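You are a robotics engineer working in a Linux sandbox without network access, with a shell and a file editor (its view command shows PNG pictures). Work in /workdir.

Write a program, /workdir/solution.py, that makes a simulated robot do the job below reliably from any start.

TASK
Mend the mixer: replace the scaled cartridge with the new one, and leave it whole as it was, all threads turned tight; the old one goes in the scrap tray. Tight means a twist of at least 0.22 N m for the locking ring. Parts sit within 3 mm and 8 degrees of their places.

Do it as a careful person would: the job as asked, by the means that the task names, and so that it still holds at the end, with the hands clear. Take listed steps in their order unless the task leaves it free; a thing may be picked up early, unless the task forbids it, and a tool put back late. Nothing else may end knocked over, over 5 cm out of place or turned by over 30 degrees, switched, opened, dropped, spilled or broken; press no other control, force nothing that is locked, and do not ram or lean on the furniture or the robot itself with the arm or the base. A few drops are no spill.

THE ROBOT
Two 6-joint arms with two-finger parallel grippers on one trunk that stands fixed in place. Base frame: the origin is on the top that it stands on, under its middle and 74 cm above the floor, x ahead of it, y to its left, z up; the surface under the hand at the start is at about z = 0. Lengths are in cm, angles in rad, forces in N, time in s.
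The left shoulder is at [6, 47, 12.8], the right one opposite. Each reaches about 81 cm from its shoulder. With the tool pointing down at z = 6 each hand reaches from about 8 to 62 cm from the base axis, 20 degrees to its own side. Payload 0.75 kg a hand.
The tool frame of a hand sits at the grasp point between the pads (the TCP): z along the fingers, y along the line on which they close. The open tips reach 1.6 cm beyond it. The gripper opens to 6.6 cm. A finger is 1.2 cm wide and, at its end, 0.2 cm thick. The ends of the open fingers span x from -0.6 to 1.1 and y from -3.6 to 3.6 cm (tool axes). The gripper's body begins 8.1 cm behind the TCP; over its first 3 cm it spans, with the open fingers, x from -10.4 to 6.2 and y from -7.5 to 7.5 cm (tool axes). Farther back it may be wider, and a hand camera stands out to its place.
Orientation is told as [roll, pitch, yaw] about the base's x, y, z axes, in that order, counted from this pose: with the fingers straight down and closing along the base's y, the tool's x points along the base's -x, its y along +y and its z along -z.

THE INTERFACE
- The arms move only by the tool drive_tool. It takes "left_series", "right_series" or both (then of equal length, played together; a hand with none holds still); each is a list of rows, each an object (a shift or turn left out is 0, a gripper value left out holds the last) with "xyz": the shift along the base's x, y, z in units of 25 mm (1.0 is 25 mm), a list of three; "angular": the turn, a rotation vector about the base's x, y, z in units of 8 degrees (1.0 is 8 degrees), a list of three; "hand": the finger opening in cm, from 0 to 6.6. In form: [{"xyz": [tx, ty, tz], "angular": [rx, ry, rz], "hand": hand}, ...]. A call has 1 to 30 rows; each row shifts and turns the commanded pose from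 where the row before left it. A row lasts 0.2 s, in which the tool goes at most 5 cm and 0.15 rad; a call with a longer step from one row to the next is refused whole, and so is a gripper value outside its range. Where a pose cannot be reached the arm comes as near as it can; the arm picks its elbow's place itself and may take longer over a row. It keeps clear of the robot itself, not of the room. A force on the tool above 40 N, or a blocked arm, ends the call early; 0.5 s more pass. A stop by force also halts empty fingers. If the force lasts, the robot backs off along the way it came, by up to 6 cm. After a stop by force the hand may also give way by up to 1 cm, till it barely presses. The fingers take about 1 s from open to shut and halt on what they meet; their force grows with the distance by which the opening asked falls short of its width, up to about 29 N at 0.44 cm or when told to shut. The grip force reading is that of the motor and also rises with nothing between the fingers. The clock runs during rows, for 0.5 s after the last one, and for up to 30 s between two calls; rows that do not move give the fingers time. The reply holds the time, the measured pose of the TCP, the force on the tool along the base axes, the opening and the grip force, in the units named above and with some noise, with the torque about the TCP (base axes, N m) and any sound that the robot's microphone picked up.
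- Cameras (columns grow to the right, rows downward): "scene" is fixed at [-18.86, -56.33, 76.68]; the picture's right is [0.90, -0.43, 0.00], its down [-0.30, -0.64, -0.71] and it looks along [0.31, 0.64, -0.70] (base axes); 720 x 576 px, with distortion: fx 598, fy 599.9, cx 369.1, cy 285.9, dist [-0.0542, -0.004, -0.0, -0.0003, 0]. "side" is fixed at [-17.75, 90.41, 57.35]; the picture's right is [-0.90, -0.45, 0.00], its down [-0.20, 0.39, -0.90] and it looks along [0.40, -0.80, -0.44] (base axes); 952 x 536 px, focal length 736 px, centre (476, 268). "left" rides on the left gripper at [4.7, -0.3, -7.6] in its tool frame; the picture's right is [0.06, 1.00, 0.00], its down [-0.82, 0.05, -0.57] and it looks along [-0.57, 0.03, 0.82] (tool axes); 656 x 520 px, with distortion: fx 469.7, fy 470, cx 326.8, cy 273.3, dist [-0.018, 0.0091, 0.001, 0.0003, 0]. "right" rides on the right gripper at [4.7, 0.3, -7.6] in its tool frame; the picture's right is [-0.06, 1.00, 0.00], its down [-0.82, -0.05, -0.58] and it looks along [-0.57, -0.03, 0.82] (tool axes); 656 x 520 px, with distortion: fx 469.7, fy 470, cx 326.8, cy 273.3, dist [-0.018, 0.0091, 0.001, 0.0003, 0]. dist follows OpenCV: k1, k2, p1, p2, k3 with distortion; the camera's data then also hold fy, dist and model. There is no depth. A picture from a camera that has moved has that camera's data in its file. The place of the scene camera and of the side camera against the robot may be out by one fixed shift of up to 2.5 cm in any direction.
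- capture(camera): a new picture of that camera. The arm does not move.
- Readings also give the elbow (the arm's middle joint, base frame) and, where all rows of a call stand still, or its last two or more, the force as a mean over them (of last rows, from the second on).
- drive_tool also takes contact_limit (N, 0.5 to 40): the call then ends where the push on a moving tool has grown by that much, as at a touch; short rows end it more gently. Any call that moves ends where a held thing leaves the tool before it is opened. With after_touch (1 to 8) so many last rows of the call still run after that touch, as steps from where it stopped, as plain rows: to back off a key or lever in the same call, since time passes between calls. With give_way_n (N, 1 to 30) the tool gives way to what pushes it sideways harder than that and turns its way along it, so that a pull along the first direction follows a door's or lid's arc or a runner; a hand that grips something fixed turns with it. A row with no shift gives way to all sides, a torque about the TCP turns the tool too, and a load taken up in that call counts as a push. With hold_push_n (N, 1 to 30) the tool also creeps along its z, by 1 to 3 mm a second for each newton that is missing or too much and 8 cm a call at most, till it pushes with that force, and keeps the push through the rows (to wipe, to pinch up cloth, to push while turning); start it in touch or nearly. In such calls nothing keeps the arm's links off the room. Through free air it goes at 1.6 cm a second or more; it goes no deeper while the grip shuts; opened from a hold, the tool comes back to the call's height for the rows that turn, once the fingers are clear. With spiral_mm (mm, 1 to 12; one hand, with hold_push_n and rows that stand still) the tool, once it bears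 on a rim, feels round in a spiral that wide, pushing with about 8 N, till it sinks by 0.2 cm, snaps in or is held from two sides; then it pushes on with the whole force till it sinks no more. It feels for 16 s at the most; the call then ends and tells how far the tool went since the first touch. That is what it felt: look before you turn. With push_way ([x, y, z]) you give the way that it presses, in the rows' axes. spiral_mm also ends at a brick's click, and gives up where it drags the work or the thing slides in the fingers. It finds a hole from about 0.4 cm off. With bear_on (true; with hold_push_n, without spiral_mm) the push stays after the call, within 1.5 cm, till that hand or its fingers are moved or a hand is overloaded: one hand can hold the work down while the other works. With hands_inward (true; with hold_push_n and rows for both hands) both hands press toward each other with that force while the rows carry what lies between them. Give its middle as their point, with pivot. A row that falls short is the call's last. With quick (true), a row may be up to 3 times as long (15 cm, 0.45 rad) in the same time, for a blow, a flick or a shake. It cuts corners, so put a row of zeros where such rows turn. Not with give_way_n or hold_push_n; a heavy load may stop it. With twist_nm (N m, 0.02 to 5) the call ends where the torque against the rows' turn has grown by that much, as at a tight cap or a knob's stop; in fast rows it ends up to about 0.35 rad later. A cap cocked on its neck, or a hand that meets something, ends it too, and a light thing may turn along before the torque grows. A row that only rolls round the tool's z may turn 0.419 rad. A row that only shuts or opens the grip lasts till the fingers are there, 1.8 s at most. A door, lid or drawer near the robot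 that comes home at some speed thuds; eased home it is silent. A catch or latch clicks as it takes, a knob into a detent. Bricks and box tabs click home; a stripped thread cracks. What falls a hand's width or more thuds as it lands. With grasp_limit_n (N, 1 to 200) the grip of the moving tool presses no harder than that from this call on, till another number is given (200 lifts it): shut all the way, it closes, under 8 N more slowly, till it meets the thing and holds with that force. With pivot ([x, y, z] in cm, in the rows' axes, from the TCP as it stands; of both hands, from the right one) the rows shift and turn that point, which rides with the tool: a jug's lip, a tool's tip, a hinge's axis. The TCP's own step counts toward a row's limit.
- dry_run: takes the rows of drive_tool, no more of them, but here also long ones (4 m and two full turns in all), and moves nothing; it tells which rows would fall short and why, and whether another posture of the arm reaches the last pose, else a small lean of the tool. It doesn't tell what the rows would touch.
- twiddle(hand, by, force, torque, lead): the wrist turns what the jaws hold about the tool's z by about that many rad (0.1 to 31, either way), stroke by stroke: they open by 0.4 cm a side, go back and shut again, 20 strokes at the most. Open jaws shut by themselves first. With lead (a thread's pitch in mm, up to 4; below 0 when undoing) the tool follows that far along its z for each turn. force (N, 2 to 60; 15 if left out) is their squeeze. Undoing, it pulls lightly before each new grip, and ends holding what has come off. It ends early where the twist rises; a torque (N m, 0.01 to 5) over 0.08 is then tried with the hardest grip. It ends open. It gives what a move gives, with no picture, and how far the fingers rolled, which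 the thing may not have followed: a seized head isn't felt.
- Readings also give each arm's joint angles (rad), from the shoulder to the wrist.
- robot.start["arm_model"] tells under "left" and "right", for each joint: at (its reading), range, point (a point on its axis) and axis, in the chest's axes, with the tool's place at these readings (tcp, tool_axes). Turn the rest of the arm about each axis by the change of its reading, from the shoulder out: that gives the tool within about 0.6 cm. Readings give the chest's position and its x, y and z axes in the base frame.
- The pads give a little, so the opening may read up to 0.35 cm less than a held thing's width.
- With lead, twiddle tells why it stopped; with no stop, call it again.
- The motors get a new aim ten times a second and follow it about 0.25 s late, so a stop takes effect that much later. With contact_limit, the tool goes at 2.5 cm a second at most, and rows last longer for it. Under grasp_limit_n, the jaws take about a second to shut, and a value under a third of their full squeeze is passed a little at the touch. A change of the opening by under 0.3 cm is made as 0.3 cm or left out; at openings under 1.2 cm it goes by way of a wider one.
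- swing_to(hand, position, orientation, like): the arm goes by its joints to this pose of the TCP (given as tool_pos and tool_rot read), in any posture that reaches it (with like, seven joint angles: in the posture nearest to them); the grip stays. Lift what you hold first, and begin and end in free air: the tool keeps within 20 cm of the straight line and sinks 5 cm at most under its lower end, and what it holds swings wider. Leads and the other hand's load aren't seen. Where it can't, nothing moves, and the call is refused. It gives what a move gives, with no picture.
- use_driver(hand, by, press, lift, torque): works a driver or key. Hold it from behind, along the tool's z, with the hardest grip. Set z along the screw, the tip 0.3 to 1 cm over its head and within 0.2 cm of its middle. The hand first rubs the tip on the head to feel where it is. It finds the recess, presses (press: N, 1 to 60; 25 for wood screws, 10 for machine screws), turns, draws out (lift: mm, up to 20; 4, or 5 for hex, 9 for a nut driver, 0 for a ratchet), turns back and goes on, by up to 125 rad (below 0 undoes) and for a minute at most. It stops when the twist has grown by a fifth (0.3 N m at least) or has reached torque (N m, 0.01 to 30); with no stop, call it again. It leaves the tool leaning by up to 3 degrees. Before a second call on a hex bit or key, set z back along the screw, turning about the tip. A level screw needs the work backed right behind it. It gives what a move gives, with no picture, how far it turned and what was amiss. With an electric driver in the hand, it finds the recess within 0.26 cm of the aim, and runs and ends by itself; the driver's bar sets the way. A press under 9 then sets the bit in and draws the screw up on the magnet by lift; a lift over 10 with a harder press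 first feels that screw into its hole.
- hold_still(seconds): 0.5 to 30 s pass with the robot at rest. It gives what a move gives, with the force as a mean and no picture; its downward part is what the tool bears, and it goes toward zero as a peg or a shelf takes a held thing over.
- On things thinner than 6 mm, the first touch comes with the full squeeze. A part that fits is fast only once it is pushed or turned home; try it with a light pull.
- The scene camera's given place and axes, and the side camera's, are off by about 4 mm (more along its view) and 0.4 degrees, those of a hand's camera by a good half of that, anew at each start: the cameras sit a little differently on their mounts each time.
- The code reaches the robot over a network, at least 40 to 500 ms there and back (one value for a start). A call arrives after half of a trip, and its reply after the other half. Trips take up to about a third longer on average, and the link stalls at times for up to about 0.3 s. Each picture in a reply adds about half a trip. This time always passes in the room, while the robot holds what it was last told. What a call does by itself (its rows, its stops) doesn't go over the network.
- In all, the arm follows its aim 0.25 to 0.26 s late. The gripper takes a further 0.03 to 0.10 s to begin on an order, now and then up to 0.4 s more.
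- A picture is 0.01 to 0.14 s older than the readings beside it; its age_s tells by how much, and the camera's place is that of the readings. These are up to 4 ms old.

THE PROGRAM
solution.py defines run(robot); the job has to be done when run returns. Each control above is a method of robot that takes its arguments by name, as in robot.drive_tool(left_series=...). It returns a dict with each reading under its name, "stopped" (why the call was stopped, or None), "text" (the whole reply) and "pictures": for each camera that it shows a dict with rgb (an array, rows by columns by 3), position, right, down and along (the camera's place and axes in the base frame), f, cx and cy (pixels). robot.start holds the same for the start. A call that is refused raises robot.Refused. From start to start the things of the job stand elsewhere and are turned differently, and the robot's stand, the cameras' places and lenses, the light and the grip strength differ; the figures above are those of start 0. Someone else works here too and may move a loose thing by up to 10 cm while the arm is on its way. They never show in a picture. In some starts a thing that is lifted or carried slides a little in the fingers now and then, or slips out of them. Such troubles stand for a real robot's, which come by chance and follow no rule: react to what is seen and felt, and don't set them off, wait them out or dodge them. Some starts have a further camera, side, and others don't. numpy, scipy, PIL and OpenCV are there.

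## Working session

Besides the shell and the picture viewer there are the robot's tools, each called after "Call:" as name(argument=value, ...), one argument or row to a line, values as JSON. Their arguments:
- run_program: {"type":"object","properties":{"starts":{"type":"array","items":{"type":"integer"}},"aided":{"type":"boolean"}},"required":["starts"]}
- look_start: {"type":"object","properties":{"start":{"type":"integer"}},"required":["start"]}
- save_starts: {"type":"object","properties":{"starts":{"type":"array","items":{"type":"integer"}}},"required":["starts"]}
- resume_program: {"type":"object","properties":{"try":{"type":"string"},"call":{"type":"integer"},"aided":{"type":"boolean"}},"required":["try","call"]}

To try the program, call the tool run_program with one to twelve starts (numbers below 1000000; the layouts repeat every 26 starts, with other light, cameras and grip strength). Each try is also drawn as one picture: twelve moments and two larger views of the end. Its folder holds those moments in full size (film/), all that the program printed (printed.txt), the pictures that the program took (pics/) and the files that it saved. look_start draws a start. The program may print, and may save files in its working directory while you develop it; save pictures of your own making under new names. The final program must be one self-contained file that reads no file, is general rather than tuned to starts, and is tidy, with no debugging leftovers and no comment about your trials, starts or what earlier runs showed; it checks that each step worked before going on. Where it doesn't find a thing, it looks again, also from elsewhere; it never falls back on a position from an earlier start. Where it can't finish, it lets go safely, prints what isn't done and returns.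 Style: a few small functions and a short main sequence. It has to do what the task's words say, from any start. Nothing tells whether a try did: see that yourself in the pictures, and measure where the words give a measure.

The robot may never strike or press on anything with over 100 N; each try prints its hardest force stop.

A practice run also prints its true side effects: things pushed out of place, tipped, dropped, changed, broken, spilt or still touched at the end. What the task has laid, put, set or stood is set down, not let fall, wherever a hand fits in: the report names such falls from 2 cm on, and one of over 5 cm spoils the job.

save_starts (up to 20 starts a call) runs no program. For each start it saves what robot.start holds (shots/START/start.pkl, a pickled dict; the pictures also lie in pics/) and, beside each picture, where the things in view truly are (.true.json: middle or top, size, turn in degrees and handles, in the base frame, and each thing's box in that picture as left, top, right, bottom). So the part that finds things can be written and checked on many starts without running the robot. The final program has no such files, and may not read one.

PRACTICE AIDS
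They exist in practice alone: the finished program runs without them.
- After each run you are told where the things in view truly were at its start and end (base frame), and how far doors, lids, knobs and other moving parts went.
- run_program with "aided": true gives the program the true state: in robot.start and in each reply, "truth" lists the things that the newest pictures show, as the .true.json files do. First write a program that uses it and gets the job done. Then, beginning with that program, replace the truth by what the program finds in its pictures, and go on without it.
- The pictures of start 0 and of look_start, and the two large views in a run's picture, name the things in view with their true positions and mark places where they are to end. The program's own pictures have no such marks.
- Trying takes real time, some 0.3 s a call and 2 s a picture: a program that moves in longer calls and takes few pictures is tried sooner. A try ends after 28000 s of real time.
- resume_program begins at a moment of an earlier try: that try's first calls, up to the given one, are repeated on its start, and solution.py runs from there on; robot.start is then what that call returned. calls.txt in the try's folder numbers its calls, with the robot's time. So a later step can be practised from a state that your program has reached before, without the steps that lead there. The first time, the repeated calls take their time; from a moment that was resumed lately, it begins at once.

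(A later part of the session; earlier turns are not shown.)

```bash
cd /workdir && cat > dev/o.sh <<'E'
#!/bin/bash
# o.sh RUN START [from to]: compact log
f=/workdir/runs/$1_start$2/out.txt
sed -e 's/  */ /g; s/\[ /[/g; s/ \]/]/g; s/ tilt=None//g' $f | awk -v a=${3:-0} -v b=${4:-99999} '/^#/{n=substr($1,2)+0} n>=a&&n<=b' | cut -c1-${W:-330}
E
dev/o.sh 014 0 24; for s in 5 7 13; do echo == $s; dev/o.sh 014 $s | tail -22 | grep -v '^ File\|^ *^'; done
```

```text
#24 VIEW 10 survey>views_from 
#25 l 37 survey>views_from>move p=[-3.11 8.16 29.93] tilt=[-0.1 0.1] yaw=160 F=[-0.1 1.4 -2.5] Tz=0.11 w=6.61 
#26 VIEW 11 survey>views_from 
#27 l 44 survey>park>travel p=[0.48 19.67 30.28] tilt=[0. -0.8] yaw=-48 F=[2. -4.2 3.3] Tz=-0.13 w=6.61 
#28 r 47 survey>views_from>move p=[-8.16 -8.75 25.5] tilt=[-0. -0.6] yaw=43 F=[-0.1 -12.7 -7.1] Tz=-0.09 w=6.61 
#29 VIEW 12 survey>views_from 
#30 r 49 survey>views_from>move p=[-3.04 -5.02 19.36] tilt=[0.1 0.3] yaw=64 F=[-0.1 -0.9 2.] Tz=-0.11 w=6.61 
#31 VIEW 13 survey>views_from 
#32 r 50 survey>views_from>move p=[-2.04 -9.5 26.69] tilt=[-0.6 -1.9] yaw=79 F=[-1.2 -0.1 -4.6] Tz=-0.09 w=6.61 
#33 VIEW 14 survey>views_from 
#34 r 52 survey>views_from>move p=[1.11 -5.64 20.69] tilt=[0.4 2.3] yaw=104 F=[-0.6 1.2 3.] Tz=-0.07 w=6.61 
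#35 VIEW 15 survey>views_from 
#36 r 54 survey>views_from>move p=[10.04 -12.29 24.37] tilt=[-3.6 1.6] yaw=128 F=[0.1 0.8 -3.3] Tz=-0.12 w=6.61 
#37 VIEW 16 survey>views_from 
#38 r 56 survey>views_from>move p=[-0.32 -6.44 23.21] tilt=[-0.2 1.4] yaw=89 F=[-2.1 -14.7 -6.4] Tz=0.1 w=6.61 
#39 VIEW 17 survey>views_from 
 calibrate (302, np.float64(0.1541951013614865)) [0.54 0.78 -0.8 -2.78 -0.42 3.43] [-0.04 0.04 0.02 0. 0. 0. -16.85 -7.13 0.01]
#40 r 60 survey>views_from>move p=[-0.53 -42.77 30.68] tilt=[1. 0.8] yaw=90 F=[1.1 3.2 5.2] Tz=-0.12 w=6.61 
#41 VIEW 18 survey>views_from 
#42 r 65 survey>park>travel p=[-0.92 -34.24 30.13] tilt=[-0.1 -0.1] yaw=46 F=[1.9 0.2 3.1] Tz=0.12 w=6.61 
 locate v0 [7.78 -9.95 -0.05] yaw=83.1 tilt=[-0.1 0.1] score=1.91
 locate v1 [7.95 -10.04 -0.09] yaw=94.8 tilt=[-0.1 0.1] score=1.15
 locate v2 [7.86 -9.86 0.16] yaw=88.6 tilt=[-0.2 0.1] score=2.23
 locate v3 [7.94 -9.96 -0.1] yaw=81.4 tilt=[-0.3 0.] score=1.95
 locate v4 [7.67 -9.85 -0.03] yaw=80.2 tilt=[-0.1 -0.] score=1.66
 locate v5 [7.8 -9.9 -0.] yaw=-6.7 tilt=[-0.1 0.] score=1.84
 locate v6 [7.92 -10.06 -0.03] yaw=10.5 tilt=[-0. 0.1] score=1.89
 locate v7 [0. -8. 0.] yaw=-0.0 tilt=[0. 0.] score=0.00
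 locate v8 [7.85 -10.23 0.08] yaw=77.0 tilt=[-0. -0.1] score=1.74
 locate v9 [3.53 -9.08 -0.21] yaw=10.7 tilt=[-0. -0.] score=0.36
 locate v10 [7.96 -9.84 0.05] yaw=74.2 tilt=[-0.1 -0.] score=1.53
 locate v11 [0. -8. 0.] yaw=-0.0 tilt=[0. 0.] score=0.00
 locate v12 [7.82 -9.97 -0.01] yaw=15.5 tilt=[0. 0.] score=1.32
 locate v13 [7.92 -10.02 -0.14] yaw=9.0 tilt=[-0.1 0.2] score=1.90
 locate v14 [7.83 -10.03 -0.] yaw=5.3 tilt=[-0.1 0.1] score=2.16
 locate v15 [-3.03 13.37 -0.29] yaw=-5.6 tilt=[0. -0.1] score=0.30
 locate v16 [7.86 -9.98 0.07] yaw=5.2 tilt=[0.1 -0.2] score=2.25
 locate v17 [-0.5 12.72 0.19] yaw=50.8 tilt=[-0.1 -0.] score=0.39
 locate v18 [7.93 -9.94 -0.04] yaw=16.5 tilt=[-0.1 -0.1] score=1.98
 find_tray (array([-4.65, -30.16, 0.]), np.float64(5.344389581607987))
 find_tray (array([0, -22, 0]), 0)
 find_tray (array([-5.19, -28.1 , 0.]), np.float64(5.0990195135927845))
 find_tray (array([-4.52, -30.11, 0.]), np.float64(5.3967582862307255))
 find_tray (array([0, -22, 0]), 0)
 find_tray (array([0, -22, 0]), 0)
 find_tray (array([0, -22, 0]), 0)
 find_tray (array([0, -22, 0]), 0)
 find_tray (array([0, -22, 0]), 0)
 find_tray (array([0, -22, 0]), 0)
 find_tray (array([0, -22, 0]), 0)
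 find_tray (array([0, -22, 0]), 0)
 find_tray (array([0, -22, 0]), 0)
 find_tray (array([0, -22, 0]), 0)
 find_tray (array([0, -22, 0]), 0)
 find_tray (array([0, -22, 0]), 0)
 find_tray (array([0, -22, 0]), 0)
 find_tray (array([0, -22, 0]), 0)
 find_tray (array([-4.42, -30.06, 0.]), np.float64(5.3967582862307255))
#43 l 85 take_off>reach_for>travel p=[0.66 -0.06 20.4] tilt=[-0.3 1.] yaw=1 F=[3.3 -10.9 2.4] Tz=-0.03 w=5.91 
#44 l 86 take_off>reach_for>descend>move p=[-0.08 0.02 19.59] tilt=[0.1 -0.1] yaw=0 F=[3.4 -9.9 1.8] Tz=-0.06 w=5.91 
#45 l 87 take_off>reach_for>descend>move p=[-0.08 -0.02 19.04] tilt=[0.2 -0.5] yaw=-0 F=[3.5 -7.8 2.4] Tz=0.0 w=5.91 
#46 l 88 take_off>reach_for>descend>move p=[-0.08 0.06 18.45] tilt=[0.2 -0.4] yaw=-0 F=[1.5 -2.8 2.8] Tz=-0.05 w=5.91 
#47 l 88 take_off>reach_for>descend>move p=[-0.12 -0.03 17.35] tilt=[-0.2 -0.2] yaw=0 F=[0.2 -1.4 3.5] Tz=0.09 w=5.91 
#48 l 89 take_off>reach_for>settle>move p=[-0.04 0.03 17.14] tilt=[0.2 0.] yaw=-0 F=[-0.3 0.5 2.6] Tz=-0.01 w=5.91 
#49 VIEW 19 take_off>reach_for 
 refine v19 [0.09 -0.13 15.43] yaw=0.2 tilt=[0.3 0.1] score=1.51
#50 l 92 take_off>close_on>grip p=[-0.03 0.01 17.07] tilt=[0.2 0.] yaw=-0 F=[-0.3 -1.1 4.5] Tz=0.01 w=3.89 
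#51 l 92 take_off>lift_off>push>move p=[-0.07 0.05 17.23] tilt=[0.1 0.2] yaw=-0 F=[-0.9 2.9 -5.] Tz=0.0 w=3.89 foot=[0.05 -0.09 15.59] {'heard': 'pop'} T: handle [0. 0. 15.45] yaw=0 tilt=0
#52 l 93 take_off>lift_off>push>move p=[-0.06 0.04 17.91] tilt=[-0. 0.5] yaw=-0 F=[-1.8 2.3 -6.3] Tz=-0.11 w=3.89 foot=[0.05 -0.09 16.27] T: handle [0. 0. 16.15] yaw=0 tilt=0
#53 l 94 take_off>lift_off>push>move p=[-0.16 0.26 18.58] tilt=[-0.3 1.3] yaw=-0 F=[-1. 3.8 -4.] Tz=0.03 w=3.89 foot=[-0.06 0.14 16.94] T: handle [-0.1 0.2 16.85] yaw=0 tilt=1
#54 l 95 take_off>lift_off>push>move p=[-0.14 0.33 19.2] tilt=[-0.2 1.5] yaw=-0 F=[-1. 2.9 -5.1] Tz=0.02 w=3.89 foot=[-0.04 0.23 17.56] T: handle [-0.1 0.3 17.45] yaw=0 tilt=2
#55 l 96 take_off>lift_off>push>move p=[-0.14 0.3 19.96] tilt=[-0.2 1.7] yaw=-0 F=[-1. 2.5 -4.8] Tz=-0.02 w=3.89 foot=[-0.04 0.2 18.31] T: handle [-0.1 0.3 18.25] yaw=0 tilt=2
#56 l 99 set_down>travel p=[-4.31 18.94 7.66] tilt=[0.7 -1.6] yaw=0 F=[1. -1. 2.4] Tz=-0.04 w=3.89 foot=[-4.18 18.74 6.03] T: handle [-4.7 18.8 6.05] yaw=0 tilt=2
#57 VIEW 20 set_down>check_hold T: handle [-4.7 18.8 5.95] yaw=0 tilt=2
 refine v20 [-4.14 18.72 5.95] yaw=-0.2 tilt=[-0.8 1.5] score=1.53
#58 l 100 set_down>touch_down>descend>move p=[-4.65 19.55 6.35] tilt=[0. -0.4] yaw=0 F=[2. -0.6 2.8] Tz=-0.06 w=3.89 foot=[-4.48 19.41 4.68] T: handle [-5.1 19.4 4.75] yaw=0 tilt=1
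#59 l 101 set_down>touch_down>descend>move p=[-4.7 19.73 5.16] tilt=[-0.1 -0.3] yaw=0 F=[0.9 -0.4 3.4] Tz=-0.04 w=3.89 foot=[-4.54 19.58 3.49] T: handle [-5.2 19.6 3.55] yaw=0 tilt=0
#60 l 102 set_down>touch_down>descend>move p=[-4.67 19.56 3.84] tilt=[-0.3 -0.] yaw=1 F=[-0.7 -0.2 3.5] Tz=0.08 w=3.89 foot=[-4.51 19.43 2.16] T: handle [-5.2 19.4 2.25] yaw=0 tilt=1
#61 l 103 set_down>touch_down>descend>move p=[-4.72 19.6 2.71] tilt=[-0.4 -0.] yaw=0 F=[-1. -1.8 2.4] Tz=0.09 w=3.89 foot=[-4.57 19.46 1.04] T: handle [-5.2 19.5 1.05] yaw=0 tilt=1
#62 l 104 set_down>touch_down>push>move p=[-4.71 19.54 2.55] tilt=[-0.4 -0.1] yaw=0 F=[-0.3 -1.1 1.9] Tz=0.05 w=3.89 foot=[-4.56 19.41 0.88] T: handle [-5.2 19.4 0.95] yaw=0 tilt=1
#63 l 104 set_down>touch_down>push>move p=[-4.76 19.59 2.41] tilt=[-0.4 -0.2] yaw=0 F=[-0.1 -1.7 2.6] Tz=0.07 w=3.89 foot=[-4.61 19.45 0.73] T: handle [-5.3 19.5 0.75] yaw=0 tilt=1
#64 l 106 set_down>touch_down>push>move p=[-4.76 19.57 2.29] tilt=[-0.5 -0.2] yaw=0 F=[-0.7 -0.8 2.4] Tz=0.05 w=3.89 foot=[-4.61 19.43 0.61] T: handle [-5.3 19.5 0.65] yaw=0 tilt=1
#65 l 106 set_down>touch_down>push>move p=[-4.75 19.53 2.07] tilt=[-0.5 -0.1] yaw=0 F=[0.3 -1.2 1.8] Tz=0.09 w=3.89 foot=[-4.6 19.39 0.4] T: handle [-5.3 19.4 0.45] yaw=0 tilt=1
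#66 l 107 set_down>touch_down>push>move p=[-4.65 19.54 1.91] tilt=[-0.2 -0.1] yaw=-0 F=[1.2 -0.7 2.] Tz=0.0 w=3.89 foot=[-4.5 19.4 0.23] T: handle [-5.2 19.4 0.25] yaw=0 tilt=1
#67 l 108 set_down>touch_down>push>move p=[-4.65 19.54 1.76] tilt=[-0.2 -0.1] yaw=-0 F=[1.2 -0.7 4.8] Tz=-0.02 w=3.89 foot=[-4.5 19.41 0.09] T: handle [-5.2 19.5 0.15] yaw=0 tilt=1
#68 l 109 set_down>touch_down>push>move p=[-4.65 19.54 1.75] tilt=[-0.2 -0.1] yaw=-0 F=[-0.1 4.2 12.6] Tz=-0.04 w=3.89 foot=[-4.5 19.41 0.08] 
#69 l 110 set_down>let_go>grip p=[-4.62 19.11 1.78] tilt=[-0.2 -0.9] yaw=-0 F=[0. -2.5 7.] Tz=-0.06 w=5.8 T: handle [-5.2 19.35 0.05] yaw=-1 tilt=0
#70 l 111 set_down>let_go>move p=[-4.85 20.21 5.02] tilt=[-0.4 1.5] yaw=-0 F=[-0.3 1.2 -4.7] Tz=0.01 w=5.88 
#71 l 114 take_off>reach_for>travel p=[-0.09 -0.1 21.96] tilt=[0.3 -1.2] yaw=-0 F=[-0.3 -1.1 2.3] Tz=0.03 w=6.38 
#72 l 115 take_off>reach_for>descend>move p=[-0.03 0.08 21.01] tilt=[0.1 0.] yaw=-0 F=[-0.7 -0.4 2.9] Tz=0.0 w=6.38 
#73 l 116 take_off>reach_for>descend>move p=[0.05 -0.05 20.06] tilt=[0.1 0.2] yaw=-0 F=[-0.1 -1.6 3.4] Tz=0.03 w=6.38 
#74 l 117 take_off>reach_for>descend>move p=[0.03 -0. 19.14] tilt=[0.1 0.1] yaw=0 F=[0.5 -2.3 3.7] Tz=0.06 w=6.38 
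#75 l 118 take_off>reach_for>descend>move p=[-0.01 -0.03 18.15] tilt=[-0.1 -0.2] yaw=0 F=[0.7 -4.1 3.4] Tz=-0.03 w=6.38 
#76 l 118 take_off>reach_for>descend>move p=[-0.04 -0.01 17.44] tilt=[-0.2 -0.4] yaw=0 F=[-0.3 -1.2 2.2] Tz=0.06 w=6.38 
#77 l 119 take_off>reach_for>descend>move p=[0.07 -0.05 16.38] tilt=[-0.1 -0.1] yaw=0 F=[-0.6 -1.8 3.6] Tz=0.09 w=6.38 
#78 l 120 take_off>reach_for>descend>move p=[0.14 0.03 15.49] tilt=[0.3 0.2] yaw=-0 F=[1.5 -1.4 3.3] Tz=-0.03 w=6.38 
#79 l 121 take_off>reach_for>descend>move p=[0.07 0.02 14.56] tilt=[0. 0.2] yaw=-0 F=[0.4 -0.9 2.5] Tz=0.04 w=6.38 
#80 l 122 take_off>reach_for>descend>move p=[0.09 0.03 13.58] tilt=[0.1 -0.] yaw=0 F=[0.8 -1.7 3.] Tz=-0.01 w=6.38 
#81 VIEW 21 take_off>reach_for T: limiter [0. 0. 13.95] yaw=0 tilt=0 | ring [0. 0. 11.2] yaw=0 tilt=0 | sca [-0.05 0. 10.2] yaw=0 tilt=0
 refine v21 [0.18 -0.12 10.83] yaw=-0.0 tilt=[0.4 -0.] score=2.17
#82 l 124 take_off>close_on>grip p=[0.02 0.02 13.4] tilt=[-0.2 0.1] yaw=0 F=[1.5 -2.7 6.2] Tz=-0.05 w=4.42 
#83 l 124 take_off>lift_off>push>move p=[0.01 0.08 13.55] tilt=[-0.2 0.4] yaw=0 F=[0.3 0.6 -3.6] Tz=-0.07 w=4.42 foot=[0.16 -0.04 10.97] {'heard': 'pop'} T: shroud [0. 0.1 11.] yaw=0 tilt=0
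#84 l 125 take_off>lift_off>push>move p=[-0.01 0.1 14.02] tilt=[-0.3 0.8] yaw=0 F=[0.3 -0.3 -5.7] Tz=-0.11 w=4.42 foot=[0.15 -0.01 11.44] T: shroud [0. 0.1 11.4] yaw=0 tilt=1
#85 l 126 take_off>lift_off>push>move p=[-0.02 0.09 14.55] tilt=[-0.3 1.1] yaw=0 F=[0.8 -2.8 -6.6] Tz=-0.08 w=4.42 foot=[0.13 -0. 11.98] T: shroud [0. 0.1 12.] yaw=0 tilt=1
#86 l 127 take_off>lift_off>push>move p=[-0.03 0.06 15.09] tilt=[-0.4 1.3] yaw=0 F=[1.1 -4.6 -7.9] Tz=-0.04 w=4.42 foot=[0.12 -0.02 12.52] T: shroud [0. 0.1 12.5] yaw=0 tilt=1
#87 l 128 take_off>lift_off>push>move p=[-0.05 0.08 15.88] tilt=[-0.5 1.4] yaw=0 F=[1.9 -6.3 -8.8] Tz=-0.06 w=4.42 foot=[0.1 0. 13.31] T: shroud [0. 0.1 13.3] yaw=0 tilt=1
#88 l 129 take_off>lift_off>push>move p=[-0.12 0.32 16.85] tilt=[-0.5 1.7] yaw=0 F=[0.2 -0.5 -4.1] Tz=-0.11 w=4.42 foot=[0.02 0.26 14.27] T: shroud [-0.1 0.3 14.2] yaw=0 tilt=2
#89 l 129 take_off>lift_off>push>move p=[-0.15 0.4 17.72] tilt=[-0.5 1.8] yaw=0 F=[-0.6 -0.5 -4.2] Tz=-0.03 w=4.42 foot=[-0.01 0.33 15.14] T: shroud [-0.1 0.4 15.1] yaw=0 tilt=2
#90 l 130 take_off>lift_off>push>move p=[-0.15 0.43 18.44] tilt=[-0.5 1.8] yaw=0 F=[-0.2 -0.1 -4.6] Tz=-0.04 w=4.42 foot=[-0.01 0.36 15.86] T: shroud [-0.1 0.4 15.9] yaw=0 tilt=2
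#91 l 131 take_off>lift_off>push>move p=[-0.16 0.44 19.25] tilt=[-0.6 1.9] yaw=0 F=[-0.6 0.5 -5.1] Tz=0.02 w=4.42 foot=[-0.03 0.38 16.67] T: shroud [-0.1 0.4 16.7] yaw=0 tilt=2
#92 l 132 take_off>lift_off>push>move p=[-0.17 0.43 20.06] tilt=[-0.6 1.9] yaw=0 F=[-0.8 -0.1 -4.5] Tz=-0.03 w=4.42 foot=[-0.03 0.37 17.48] T: shroud [-0.1 0.4 17.5] yaw=0 tilt=2
#93 l 133 take_off>lift_off>push>move p=[-0.21 0.42 20.89] tilt=[-0.6 2.] yaw=-0 F=[-0.2 0.6 -4.9] Tz=-0.04 w=4.42 foot=[-0.07 0.36 18.31] T: shroud [-0.1 0.4 18.3] yaw=0 tilt=2
#94 l 136 set_down>travel p=[3.18 14.52 8.82] tilt=[1.3 -2.1] yaw=0 F=[1. -1.8 2.5] Tz=0.07 w=4.42 foot=[3.4 14.28 6.26] T: shroud [2.9 14.6 6.3] yaw=0 tilt=3
#95 VIEW 22 set_down>check_hold T: shroud [2.9 14.6 6.2] yaw=0 tilt=3
 refine v22 [3.39 14.25 6.25] yaw=0.1 tilt=[-0.8 2.3] score=2.15
#96 l 138 set_down>touch_down>descend>move p=[2.93 15.12 7.42] tilt=[0.3 -0.1] yaw=0 F=[0.8 -0.7 3.1] Tz=-0.02 w=4.42 foot=[3.09 14.97 4.88] T: shroud [2.6 15.2 4.8] yaw=0 tilt=0
#97 l 138 set_down>touch_down>descend>move p=[2.86 15.1 6.17] tilt=[0.4 0.5] yaw=0 F=[0.7 -0.5 2.8] Tz=-0.03 w=4.42 foot=[3.02 14.98 3.63] T: shroud [2.5 15.2 3.6] yaw=0 tilt=1
#98 l 139 set_down>touch_down>descend>move p=[2.8 15.12 4.8] tilt=[0.7 0.3] yaw=-0 F=[1.7 -1.1 3.4] Tz=-0.1 w=4.42 foot=[2.98 14.99 2.26] T: shroud [2.4 15.2 2.2] yaw=0 tilt=1
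#99 l 140 set_down>touch_down>descend>move p=[2.8 15.14 3.56] tilt=[0.5 0.4] yaw=-0 F=[1. -1.3 3.1] Tz=0.03 w=4.42 foot=[2.97 15.01 1.02] T: shroud [2.4 15.2 1.] yaw=0 tilt=1
#100 l 141 set_down>touch_down>push>move p=[2.8 15.14 3.41] tilt=[0.6 0.3] yaw=-0 F=[1.1 -0.6 3.9] Tz=0.02 w=4.42 foot=[2.98 15.01 0.87] T: shroud [2.4 15.2 0.8] yaw=0 tilt=1
#101 l 142 set_down>touch_down>push>move p=[2.81 15.13 3.27] tilt=[0.7 0.2] yaw=0 F=[1.4 -0.5 3.5] Tz=0.04 w=4.42 foot=[2.99 15. 0.73] T: shroud [2.4 15.2 0.7] yaw=0 tilt=1
#102 l 142 set_down>touch_down>push>move p=[2.79 15.15 3.08] tilt=[0.6 0.2] yaw=-0 F=[0.7 -1.3 3.4] Tz=0.05 w=4.42 foot=[2.97 15.01 0.54] T: shroud [2.4 15.2 0.5] yaw=0 tilt=1
#103 l 143 set_down>touch_down>push>move p=[2.81 15.11 2.94] tilt=[0.6 0.3] yaw=-0 F=[0.4 -0.5 3.2] Tz=-0.02 w=4.42 foot=[2.99 14.97 0.4] T: shroud [2.4 15.1 0.3] yaw=0 tilt=1
#104 l 144 set_down>touch_down>push>move p=[2.79 15.11 2.8] tilt=[0.5 0.2] yaw=0 F=[-0.5 -0.6 3.3] Tz=0.05 w=4.42 foot=[2.96 14.98 0.26] T: shroud [2.4 15.1 0.2] yaw=0 tilt=1
#105 l 145 set_down>touch_down>push>move p=[2.78 15.11 2.66] tilt=[0.5 0.2] yaw=0 F=[0.8 -0.4 2.9] Tz=0.04 w=4.42 foot=[2.96 14.97 0.12] T: shroud [2.4 15.1 0.1] yaw=0 tilt=1
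#106 l 146 set_down>touch_down>push>move p=[2.78 15.11 2.63] tilt=[0.5 0.2] yaw=0 F=[0.6 1.9 7.] Tz=-0.07 w=4.42 foot=[2.96 14.97 0.09] T: shroud [2.4 15.1 0.] yaw=0 tilt=1
#107 l 147 set_down>touch_down>push>move p=[2.8 15.11 2.58] tilt=[0.5 0.3] yaw=0 F=[-0.6 4.9 13.2] Tz=-0.11 w=4.42 foot=[2.98 14.97 0.04] T: shroud [2.4 15.1 0.] yaw=0 tilt=0
#108 l 148 set_down>let_go>grip p=[2.77 15.11 2.19] tilt=[0.4 0.3] yaw=0 F=[2.1 -2. 2.] Tz=-0.05 w=6.41 
#109 l 149 set_down>let_go>move p=[2.43 15.72 5.58] tilt=[-0.1 1.8] yaw=0 F=[1. 1.2 -4.6] Tz=-0.05 w=6.41 
#110 l 152 take_off>reach_for>travel p=[0.26 0.07 22.06] tilt=[0.3 -1.4] yaw=-0 F=[1.8 -1.6 2.7] Tz=-0.09 w=4.51 T: shroud [2.4 15.2 0.] yaw=0 tilt=0
#111 l 153 take_off>reach_for>descend>move p=[0.01 -0.01 21.11] tilt=[-0. -0.1] yaw=0 F=[1.6 -1.2 2.2] Tz=-0.13 w=4.51 
#112 l 154 take_off>reach_for>descend>move p=[0. 0.02 20.29] tilt=[-0. 0.2] yaw=0 F=[1.4 -2. 3.5] Tz=-0.07 w=4.51 
#113 l 154 take_off>reach_for>descend>move p=[0.03 -0.05 19.32] tilt=[-0. 0.] yaw=0 F=[2.6 -1.7 2.6] Tz=0.01 w=4.51 
#114 l 155 take_off>reach_for>descend>move p=[-0.03 -0.01 18.43] tilt=[-0. 0.] yaw=0 F=[0.8 -1.4 2.4] Tz=0.11 w=4.51 
#115 l 156 take_off>reach_for>descend>move p=[0. -0.01 17.64] tilt=[0.1 -0.1] yaw=-0 F=[1. -0.7 3.3] Tz=0.08 w=4.51 
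#116 l 157 take_off>reach_for>descend>move p=[0.01 -0.02 16.62] tilt=[0. -0.1] yaw=-0 F=[0.3 -1.1 2.9] Tz=0.1 w=4.51 
#117 l 158 take_off>reach_for>descend>move p=[-0. -0.01 15.68] tilt=[0. 0.2] yaw=-0 F=[1. -1.6 3.6] Tz=-0.1 w=4.51 
#118 VIEW 23 take_off>reach_for 
 refine v23 [0.07 -0.13 14.15] yaw=-0.0 tilt=[0.3 -0.1] score=2.27
#119 l 159 take_off>close_on>grip p=[0.03 0.02 15.62] tilt=[0. 0.2] yaw=-0 F=[1.3 -3.5 6.6] Tz=-0.09 w=3.86 
Traceback (most recent call last):
 File "/workdir/dev/hook.py", line 87, in go
 try: f(robot)
 ~^^^^^^^
 File "/workdir/dev/sol.py", line 910, in run
 take_off(left, part)
 ~~~~~~~~^^^^^^^^^^^^
 File "/workdir/dev/sol.py", line 868, in take_off
 close_on(arm, part)
 ~~~~~~~~^^^^^^^^^^^
 File "/workdir/dev/sol.py", line 725, in close_on
 raise Trouble(f"the fingers missed the {part.name}")
sol.Trouble: the fingers missed the heat limiter
END real 85 calls 119
== 5
 try: f(robot)
 ~^^^^^^^
 set_down(left, bench.free_spot([left], part, left.held))
 ~~~~~~~~^^^^^^^^^^^^^^^^^^^^^^^^^^^^^^^^^^^^^^^^^^^^^^^^
 arm.travel(raised(goal, 5))
 ~~~~~~~~~~^^^^^^^^^^^^^^^^^
 self.drive(*np.vstack([aims, end]) + self.aim - self.q, opening=opening)
 ~~~~~~~~~~^^^^^^^^^^^^^^^^^^^^^^^^^^^^^^^^^^^^^^^^^^^^^^^^^^^^^^^^^^^^^^
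 self.read(self.robot.drive_tool(**{f"{self.side}_series": rows[first:first + 30]}, **options))
 ~~~~~~~~~^^^^^^^^^^^^^^^^^^^^^^^^^^^^^^^^^^^^^^^^^^^^^^^^^^^^^^^^^^^^^^^^^^^^^^^^^^^^^^^^^^^^^
 try: read(self,r)
 ~~~~^^^^^^^^
 raise Trouble(f"the {part.name} has slipped out of the fingers")
sol.Trouble: the shroud has slipped out of the fingers
END real 82 calls 96
== 7
 take_off(left, part)
 ~~~~~~~~^^^^^^^^^^^^
 unscrew(arm)
 ~~~~~~~^^^^^
 roll(arm, -ROLL_RANGE)
 ~~~~^^^^^^^^^^^^^^^^^^
 arm.drive(np.r_[aim[:5], angle], **options)
 ~~~~~~~~~^^^^^^^^^^^^^^^^^^^^^^^^^^^^^^^^^^
 self.read(self.robot.drive_tool(**{f"{self.side}_series": rows[first:first + 30]}, **options))
 ~~~~~~~~~^^^^^^^^^^^^^^^^^^^^^^^^^^^^^^^^^^^^^^^^^^^^^^^^^^^^^^^^^^^^^^^^^^^^^^^^^^^^^^^^^^^^^
 try: read(self,r)
 ~~~~^^^^^^^^
 raise Trouble(f"the {part.name} has slipped out of the fingers")
sol.Trouble: the locking ring has slipped out of the fingers
END real 107 calls 162
== 13
#42 r 61 survey>views_from>move p=[-0.13 -12.29 22.54] tilt=[-0.5 3.9] yaw=90 F=[-1.5 -3.2 -2.2] Tz=0.09 w=6.6 
#43 VIEW 19 survey>views_from 
 calibrate (265, np.float64(0.19469514645207173)) [-0.67 0.23 -0.98 4.42 1.39 1.4] [0.04 0. 0.05 0.01 0. 0. -14.8 -12.98 -0.01]
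#44 r 65 survey>views_from>move p=[0.8 -49.21 29.91] tilt=[1. 1.3] yaw=89 F=[0.2 2.3 3.8] Tz=-0.06 w=6.6 
#45 VIEW 20 survey>views_from 
#46 r 68 survey>park>travel p=[0.8 -49.32 9.94] tilt=[0.3 0.1] yaw=89 F=[1.2 -1.3 2.4] Tz=0.03 w=6.6 
Traceback (most recent call last):
sol.Trouble: the right arm was held up on its way (None)
END real 30 calls 46
```

```bash
cd /workdir && cat > dev/o.sh <<'E'
#!/bin/bash
# o.sh RUN START [from to]: compact log
f=/workdir/runs/$1_start$2/out.txt
sed -E -e 's/  +/ /g; s/\[ /[/g; s/ \]/]/g; s/ tilt=None//g; s/>(move|grip)//; s/([a-z_]+>)+([a-z_]+>[a-z_]+ )/\2/; s/np.float64//g; s/tilt=/t/g; s/yaw=/y/g; s/ p=/ /; s/score=/s/' $f | grep -vE '^ *(File|~|\^|try:|Traceback|self\.|raise)' | awk -v a=${3:-0} -v b=${4:-99999} '/^#/{n=substr($1,2)+0} n>=a&&n<=b' | cut -c1-${W:-330}
E
dev/o.sh 014 5 92; dev/o.sh 014 7 148; dev/o.sh 014 13 40; tail -5 runs/014_start5/calls.txt
```

```text
#92 l 168 lift_off>push [-0.09 0.29 18.75] t[-0.6 1.7] y0 F=[-0.7 -0.5 -3.7] Tz=0.02 w=4.42 foot=[-0.13 0.5 16.12] T: shroud [-0.1 0.4 16.1] y0 t2
#93 l 170 lift_off>push [-0.1 0.36 19.58] t[-0.6 1.6] y-0 F=[-1. 0. -4.8] Tz=0.1 w=4.42 foot=[-0.13 0.57 16.95] T: shroud [-0.1 0.4 17.] y0 t1
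#94 l 171 lift_off>push [-0.07 0.35 20.31] t[-0.6 1.7] y-0 F=[-0.2 0.1 -5.3] Tz=0.09 w=4.42 foot=[-0.11 0.56 17.68] T: shroud [-0.1 0.4 17.7] y0 t1
#95 l 172 lift_off>push [-0.06 0.33 21.16] t[-0.5 1.7] y-0 F=[-0.1 0.8 -4.6] Tz=0.01 w=4.42 foot=[-0.09 0.54 18.53] T: shroud [-0.1 0.4 18.6] y0 t2
#96 l 177 set_down>travel [3.43 17.4 9.46] t[1.3 -1.6] y60 F=[1.8 -2. 1.3] Tz=-0.01 w=0.0 foot=[3.37 17.38 6.81] {'stopped': 'stopped in row 19 (left hand): the held thing left the tool; the commanded pose is now the measured one', 'heard': 'thud'} T: shroud [8.6 8. 0.1] y-50 t89
 set_down(left, bench.free_spot([left], part, left.held))
 arm.travel(raised(goal, 5))
sol.Trouble: the shroud has slipped out of the fingers
END real 82 calls 96
#148 l 220 reach_for>descend [0.03 0.12 13.86] t[0.4 -0.4] y-0 F=[0.6 -0.6 3.9] Tz=-0.05 w=5.85 
#149 l 221 reach_for>settle [-0.08 0.11 13.28] t[-0.2 0.3] y0 F=[-0.7 5. 0.3] Tz=-0.08 w=5.85 
#150 l 222 reach_for>settle [-0.1 0.1 13.39] t[-0.2 0.6] y-0 F=[-2.2 9.9 -2.8] Tz=-0.02 w=5.85 
#151 l 223 reach_for>settle [-0.06 -0.11 13.4] t[-0.2 -0.] y-0 F=[-1.2 -0.9 -0.7] Tz=0.03 w=5.85 
#152 l 224 reach_for>settle [-0.06 -0.09 13.41] t[-0.2 0.1] y-0 F=[-0.1 -0.2 -1.5] Tz=0.07 w=5.85 
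#153 l 225 reach_for>settle [0.12 -0.01 13.41] t[0. 0.2] y-0 F=[0.6 -6.2 0.1] Tz=-0.09 w=5.85 
#154 l 226 reach_for>settle [0.15 0.01 13.42] t[0.1 0.3] y0 F=[2.8 -6.6 -1.6] Tz=-0.09 w=5.85 
#155 VIEW 24 take_off>reach_for 
 refine v24 [-0.07 0.03 11.22] y0.0 t[-0.2 -0.] s2.21
#156 l 229 take_off>close_on [0.12 0.07 13.53] t[0.1 0.2] y0 F=[2.1 -7.4 -0.2] Tz=0.02 w=3.86 
#157 l 230 unscrew>regrip [0.12 0.07 13.54] t[0.1 0.2] y0 F=[1.5 -6.9 -0.5] Tz=0.01 w=5.38 
#158 l 233 regrip>roll [0.17 -0.01 13.58] t[0.2 -0.] y85 F=[1. -4.9 -0.9] Tz=-0.11 w=5.38 
#159 l 234 regrip>settle [0.17 -0.02 13.57] t[0.2 -0.1] y86 F=[3.1 -10. 0.9] Tz=-0.09 w=5.38 
#160 l 236 regrip>settle [-0.03 -0.01 13.58] t[0. -0.] y86 F=[2.3 -8.7 -0.2] Tz=-0.09 w=5.38 
#161 l 237 regrip>close_on [-0.02 0.05 13.59] t[-0.2 0.2] y86 F=[1.4 -3.7 -0.3] Tz=0.04 w=3.86 
#162 l 241 unscrew>roll [-2.9 0.48 13.85] t[-2. 1.9] y-16 F=[-1.6 6.3 -2.5] Tz=-0.11 w=0.0 foot=[-3.01 0.61 11.48] {'stopped': 'stopped in row 15 (left hand): the held thing left the tool; the commanded pose is now the measured one'} T: ring [0. 0. 11.2] y-12 t0
 take_off(left, part)
 unscrew(arm)
 roll(arm, -ROLL_RANGE)
 arm.drive(np.r_[aim[:5], angle], **options)
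sol.Trouble: the locking ring has slipped out of the fingers
END real 107 calls 162
#40 r 59 survey>views_from [15.15 -18.94 25.27] t[-8.8 10.5] y128 F=[-3. -2.5 -4.6] Tz=-0.12 w=6.6 
#41 VIEW 18 survey>views_from 
#42 r 61 survey>views_from [-0.13 -12.29 22.54] t[-0.5 3.9] y90 F=[-1.5 -3.2 -2.2] Tz=0.09 w=6.6 
#43 VIEW 19 survey>views_from 
 calibrate (265, (0.19469514645207173)) [-0.67 0.23 -0.98 4.42 1.39 1.4] [0.04 0. 0.05 0.01 0. 0. -14.8 -12.98 -0.01]
#44 r 65 survey>views_from [0.8 -49.21 29.91] t[1. 1.3] y89 F=[0.2 2.3 3.8] Tz=-0.06 w=6.6 
#45 VIEW 20 survey>views_from 
#46 r 68 park>travel [0.8 -49.32 9.94] t[0.3 0.1] y89 F=[1.2 -1.3 2.4] Tz=0.03 w=6.6 
 bench = survey(left, right)
 park(right)
 arm.travel(arm.base @ upright((16, 27 * side, 30), -side * 0.8) @ DOWNWARD)
sol.Trouble: the right arm was held up on its way (None)
END real 30 calls 46
92 168.3 s drive_tool
93 169.5 s drive_tool
94 170.6 s drive_tool
95 171.7 s drive_tool
96 177.1 s drive_tool
```

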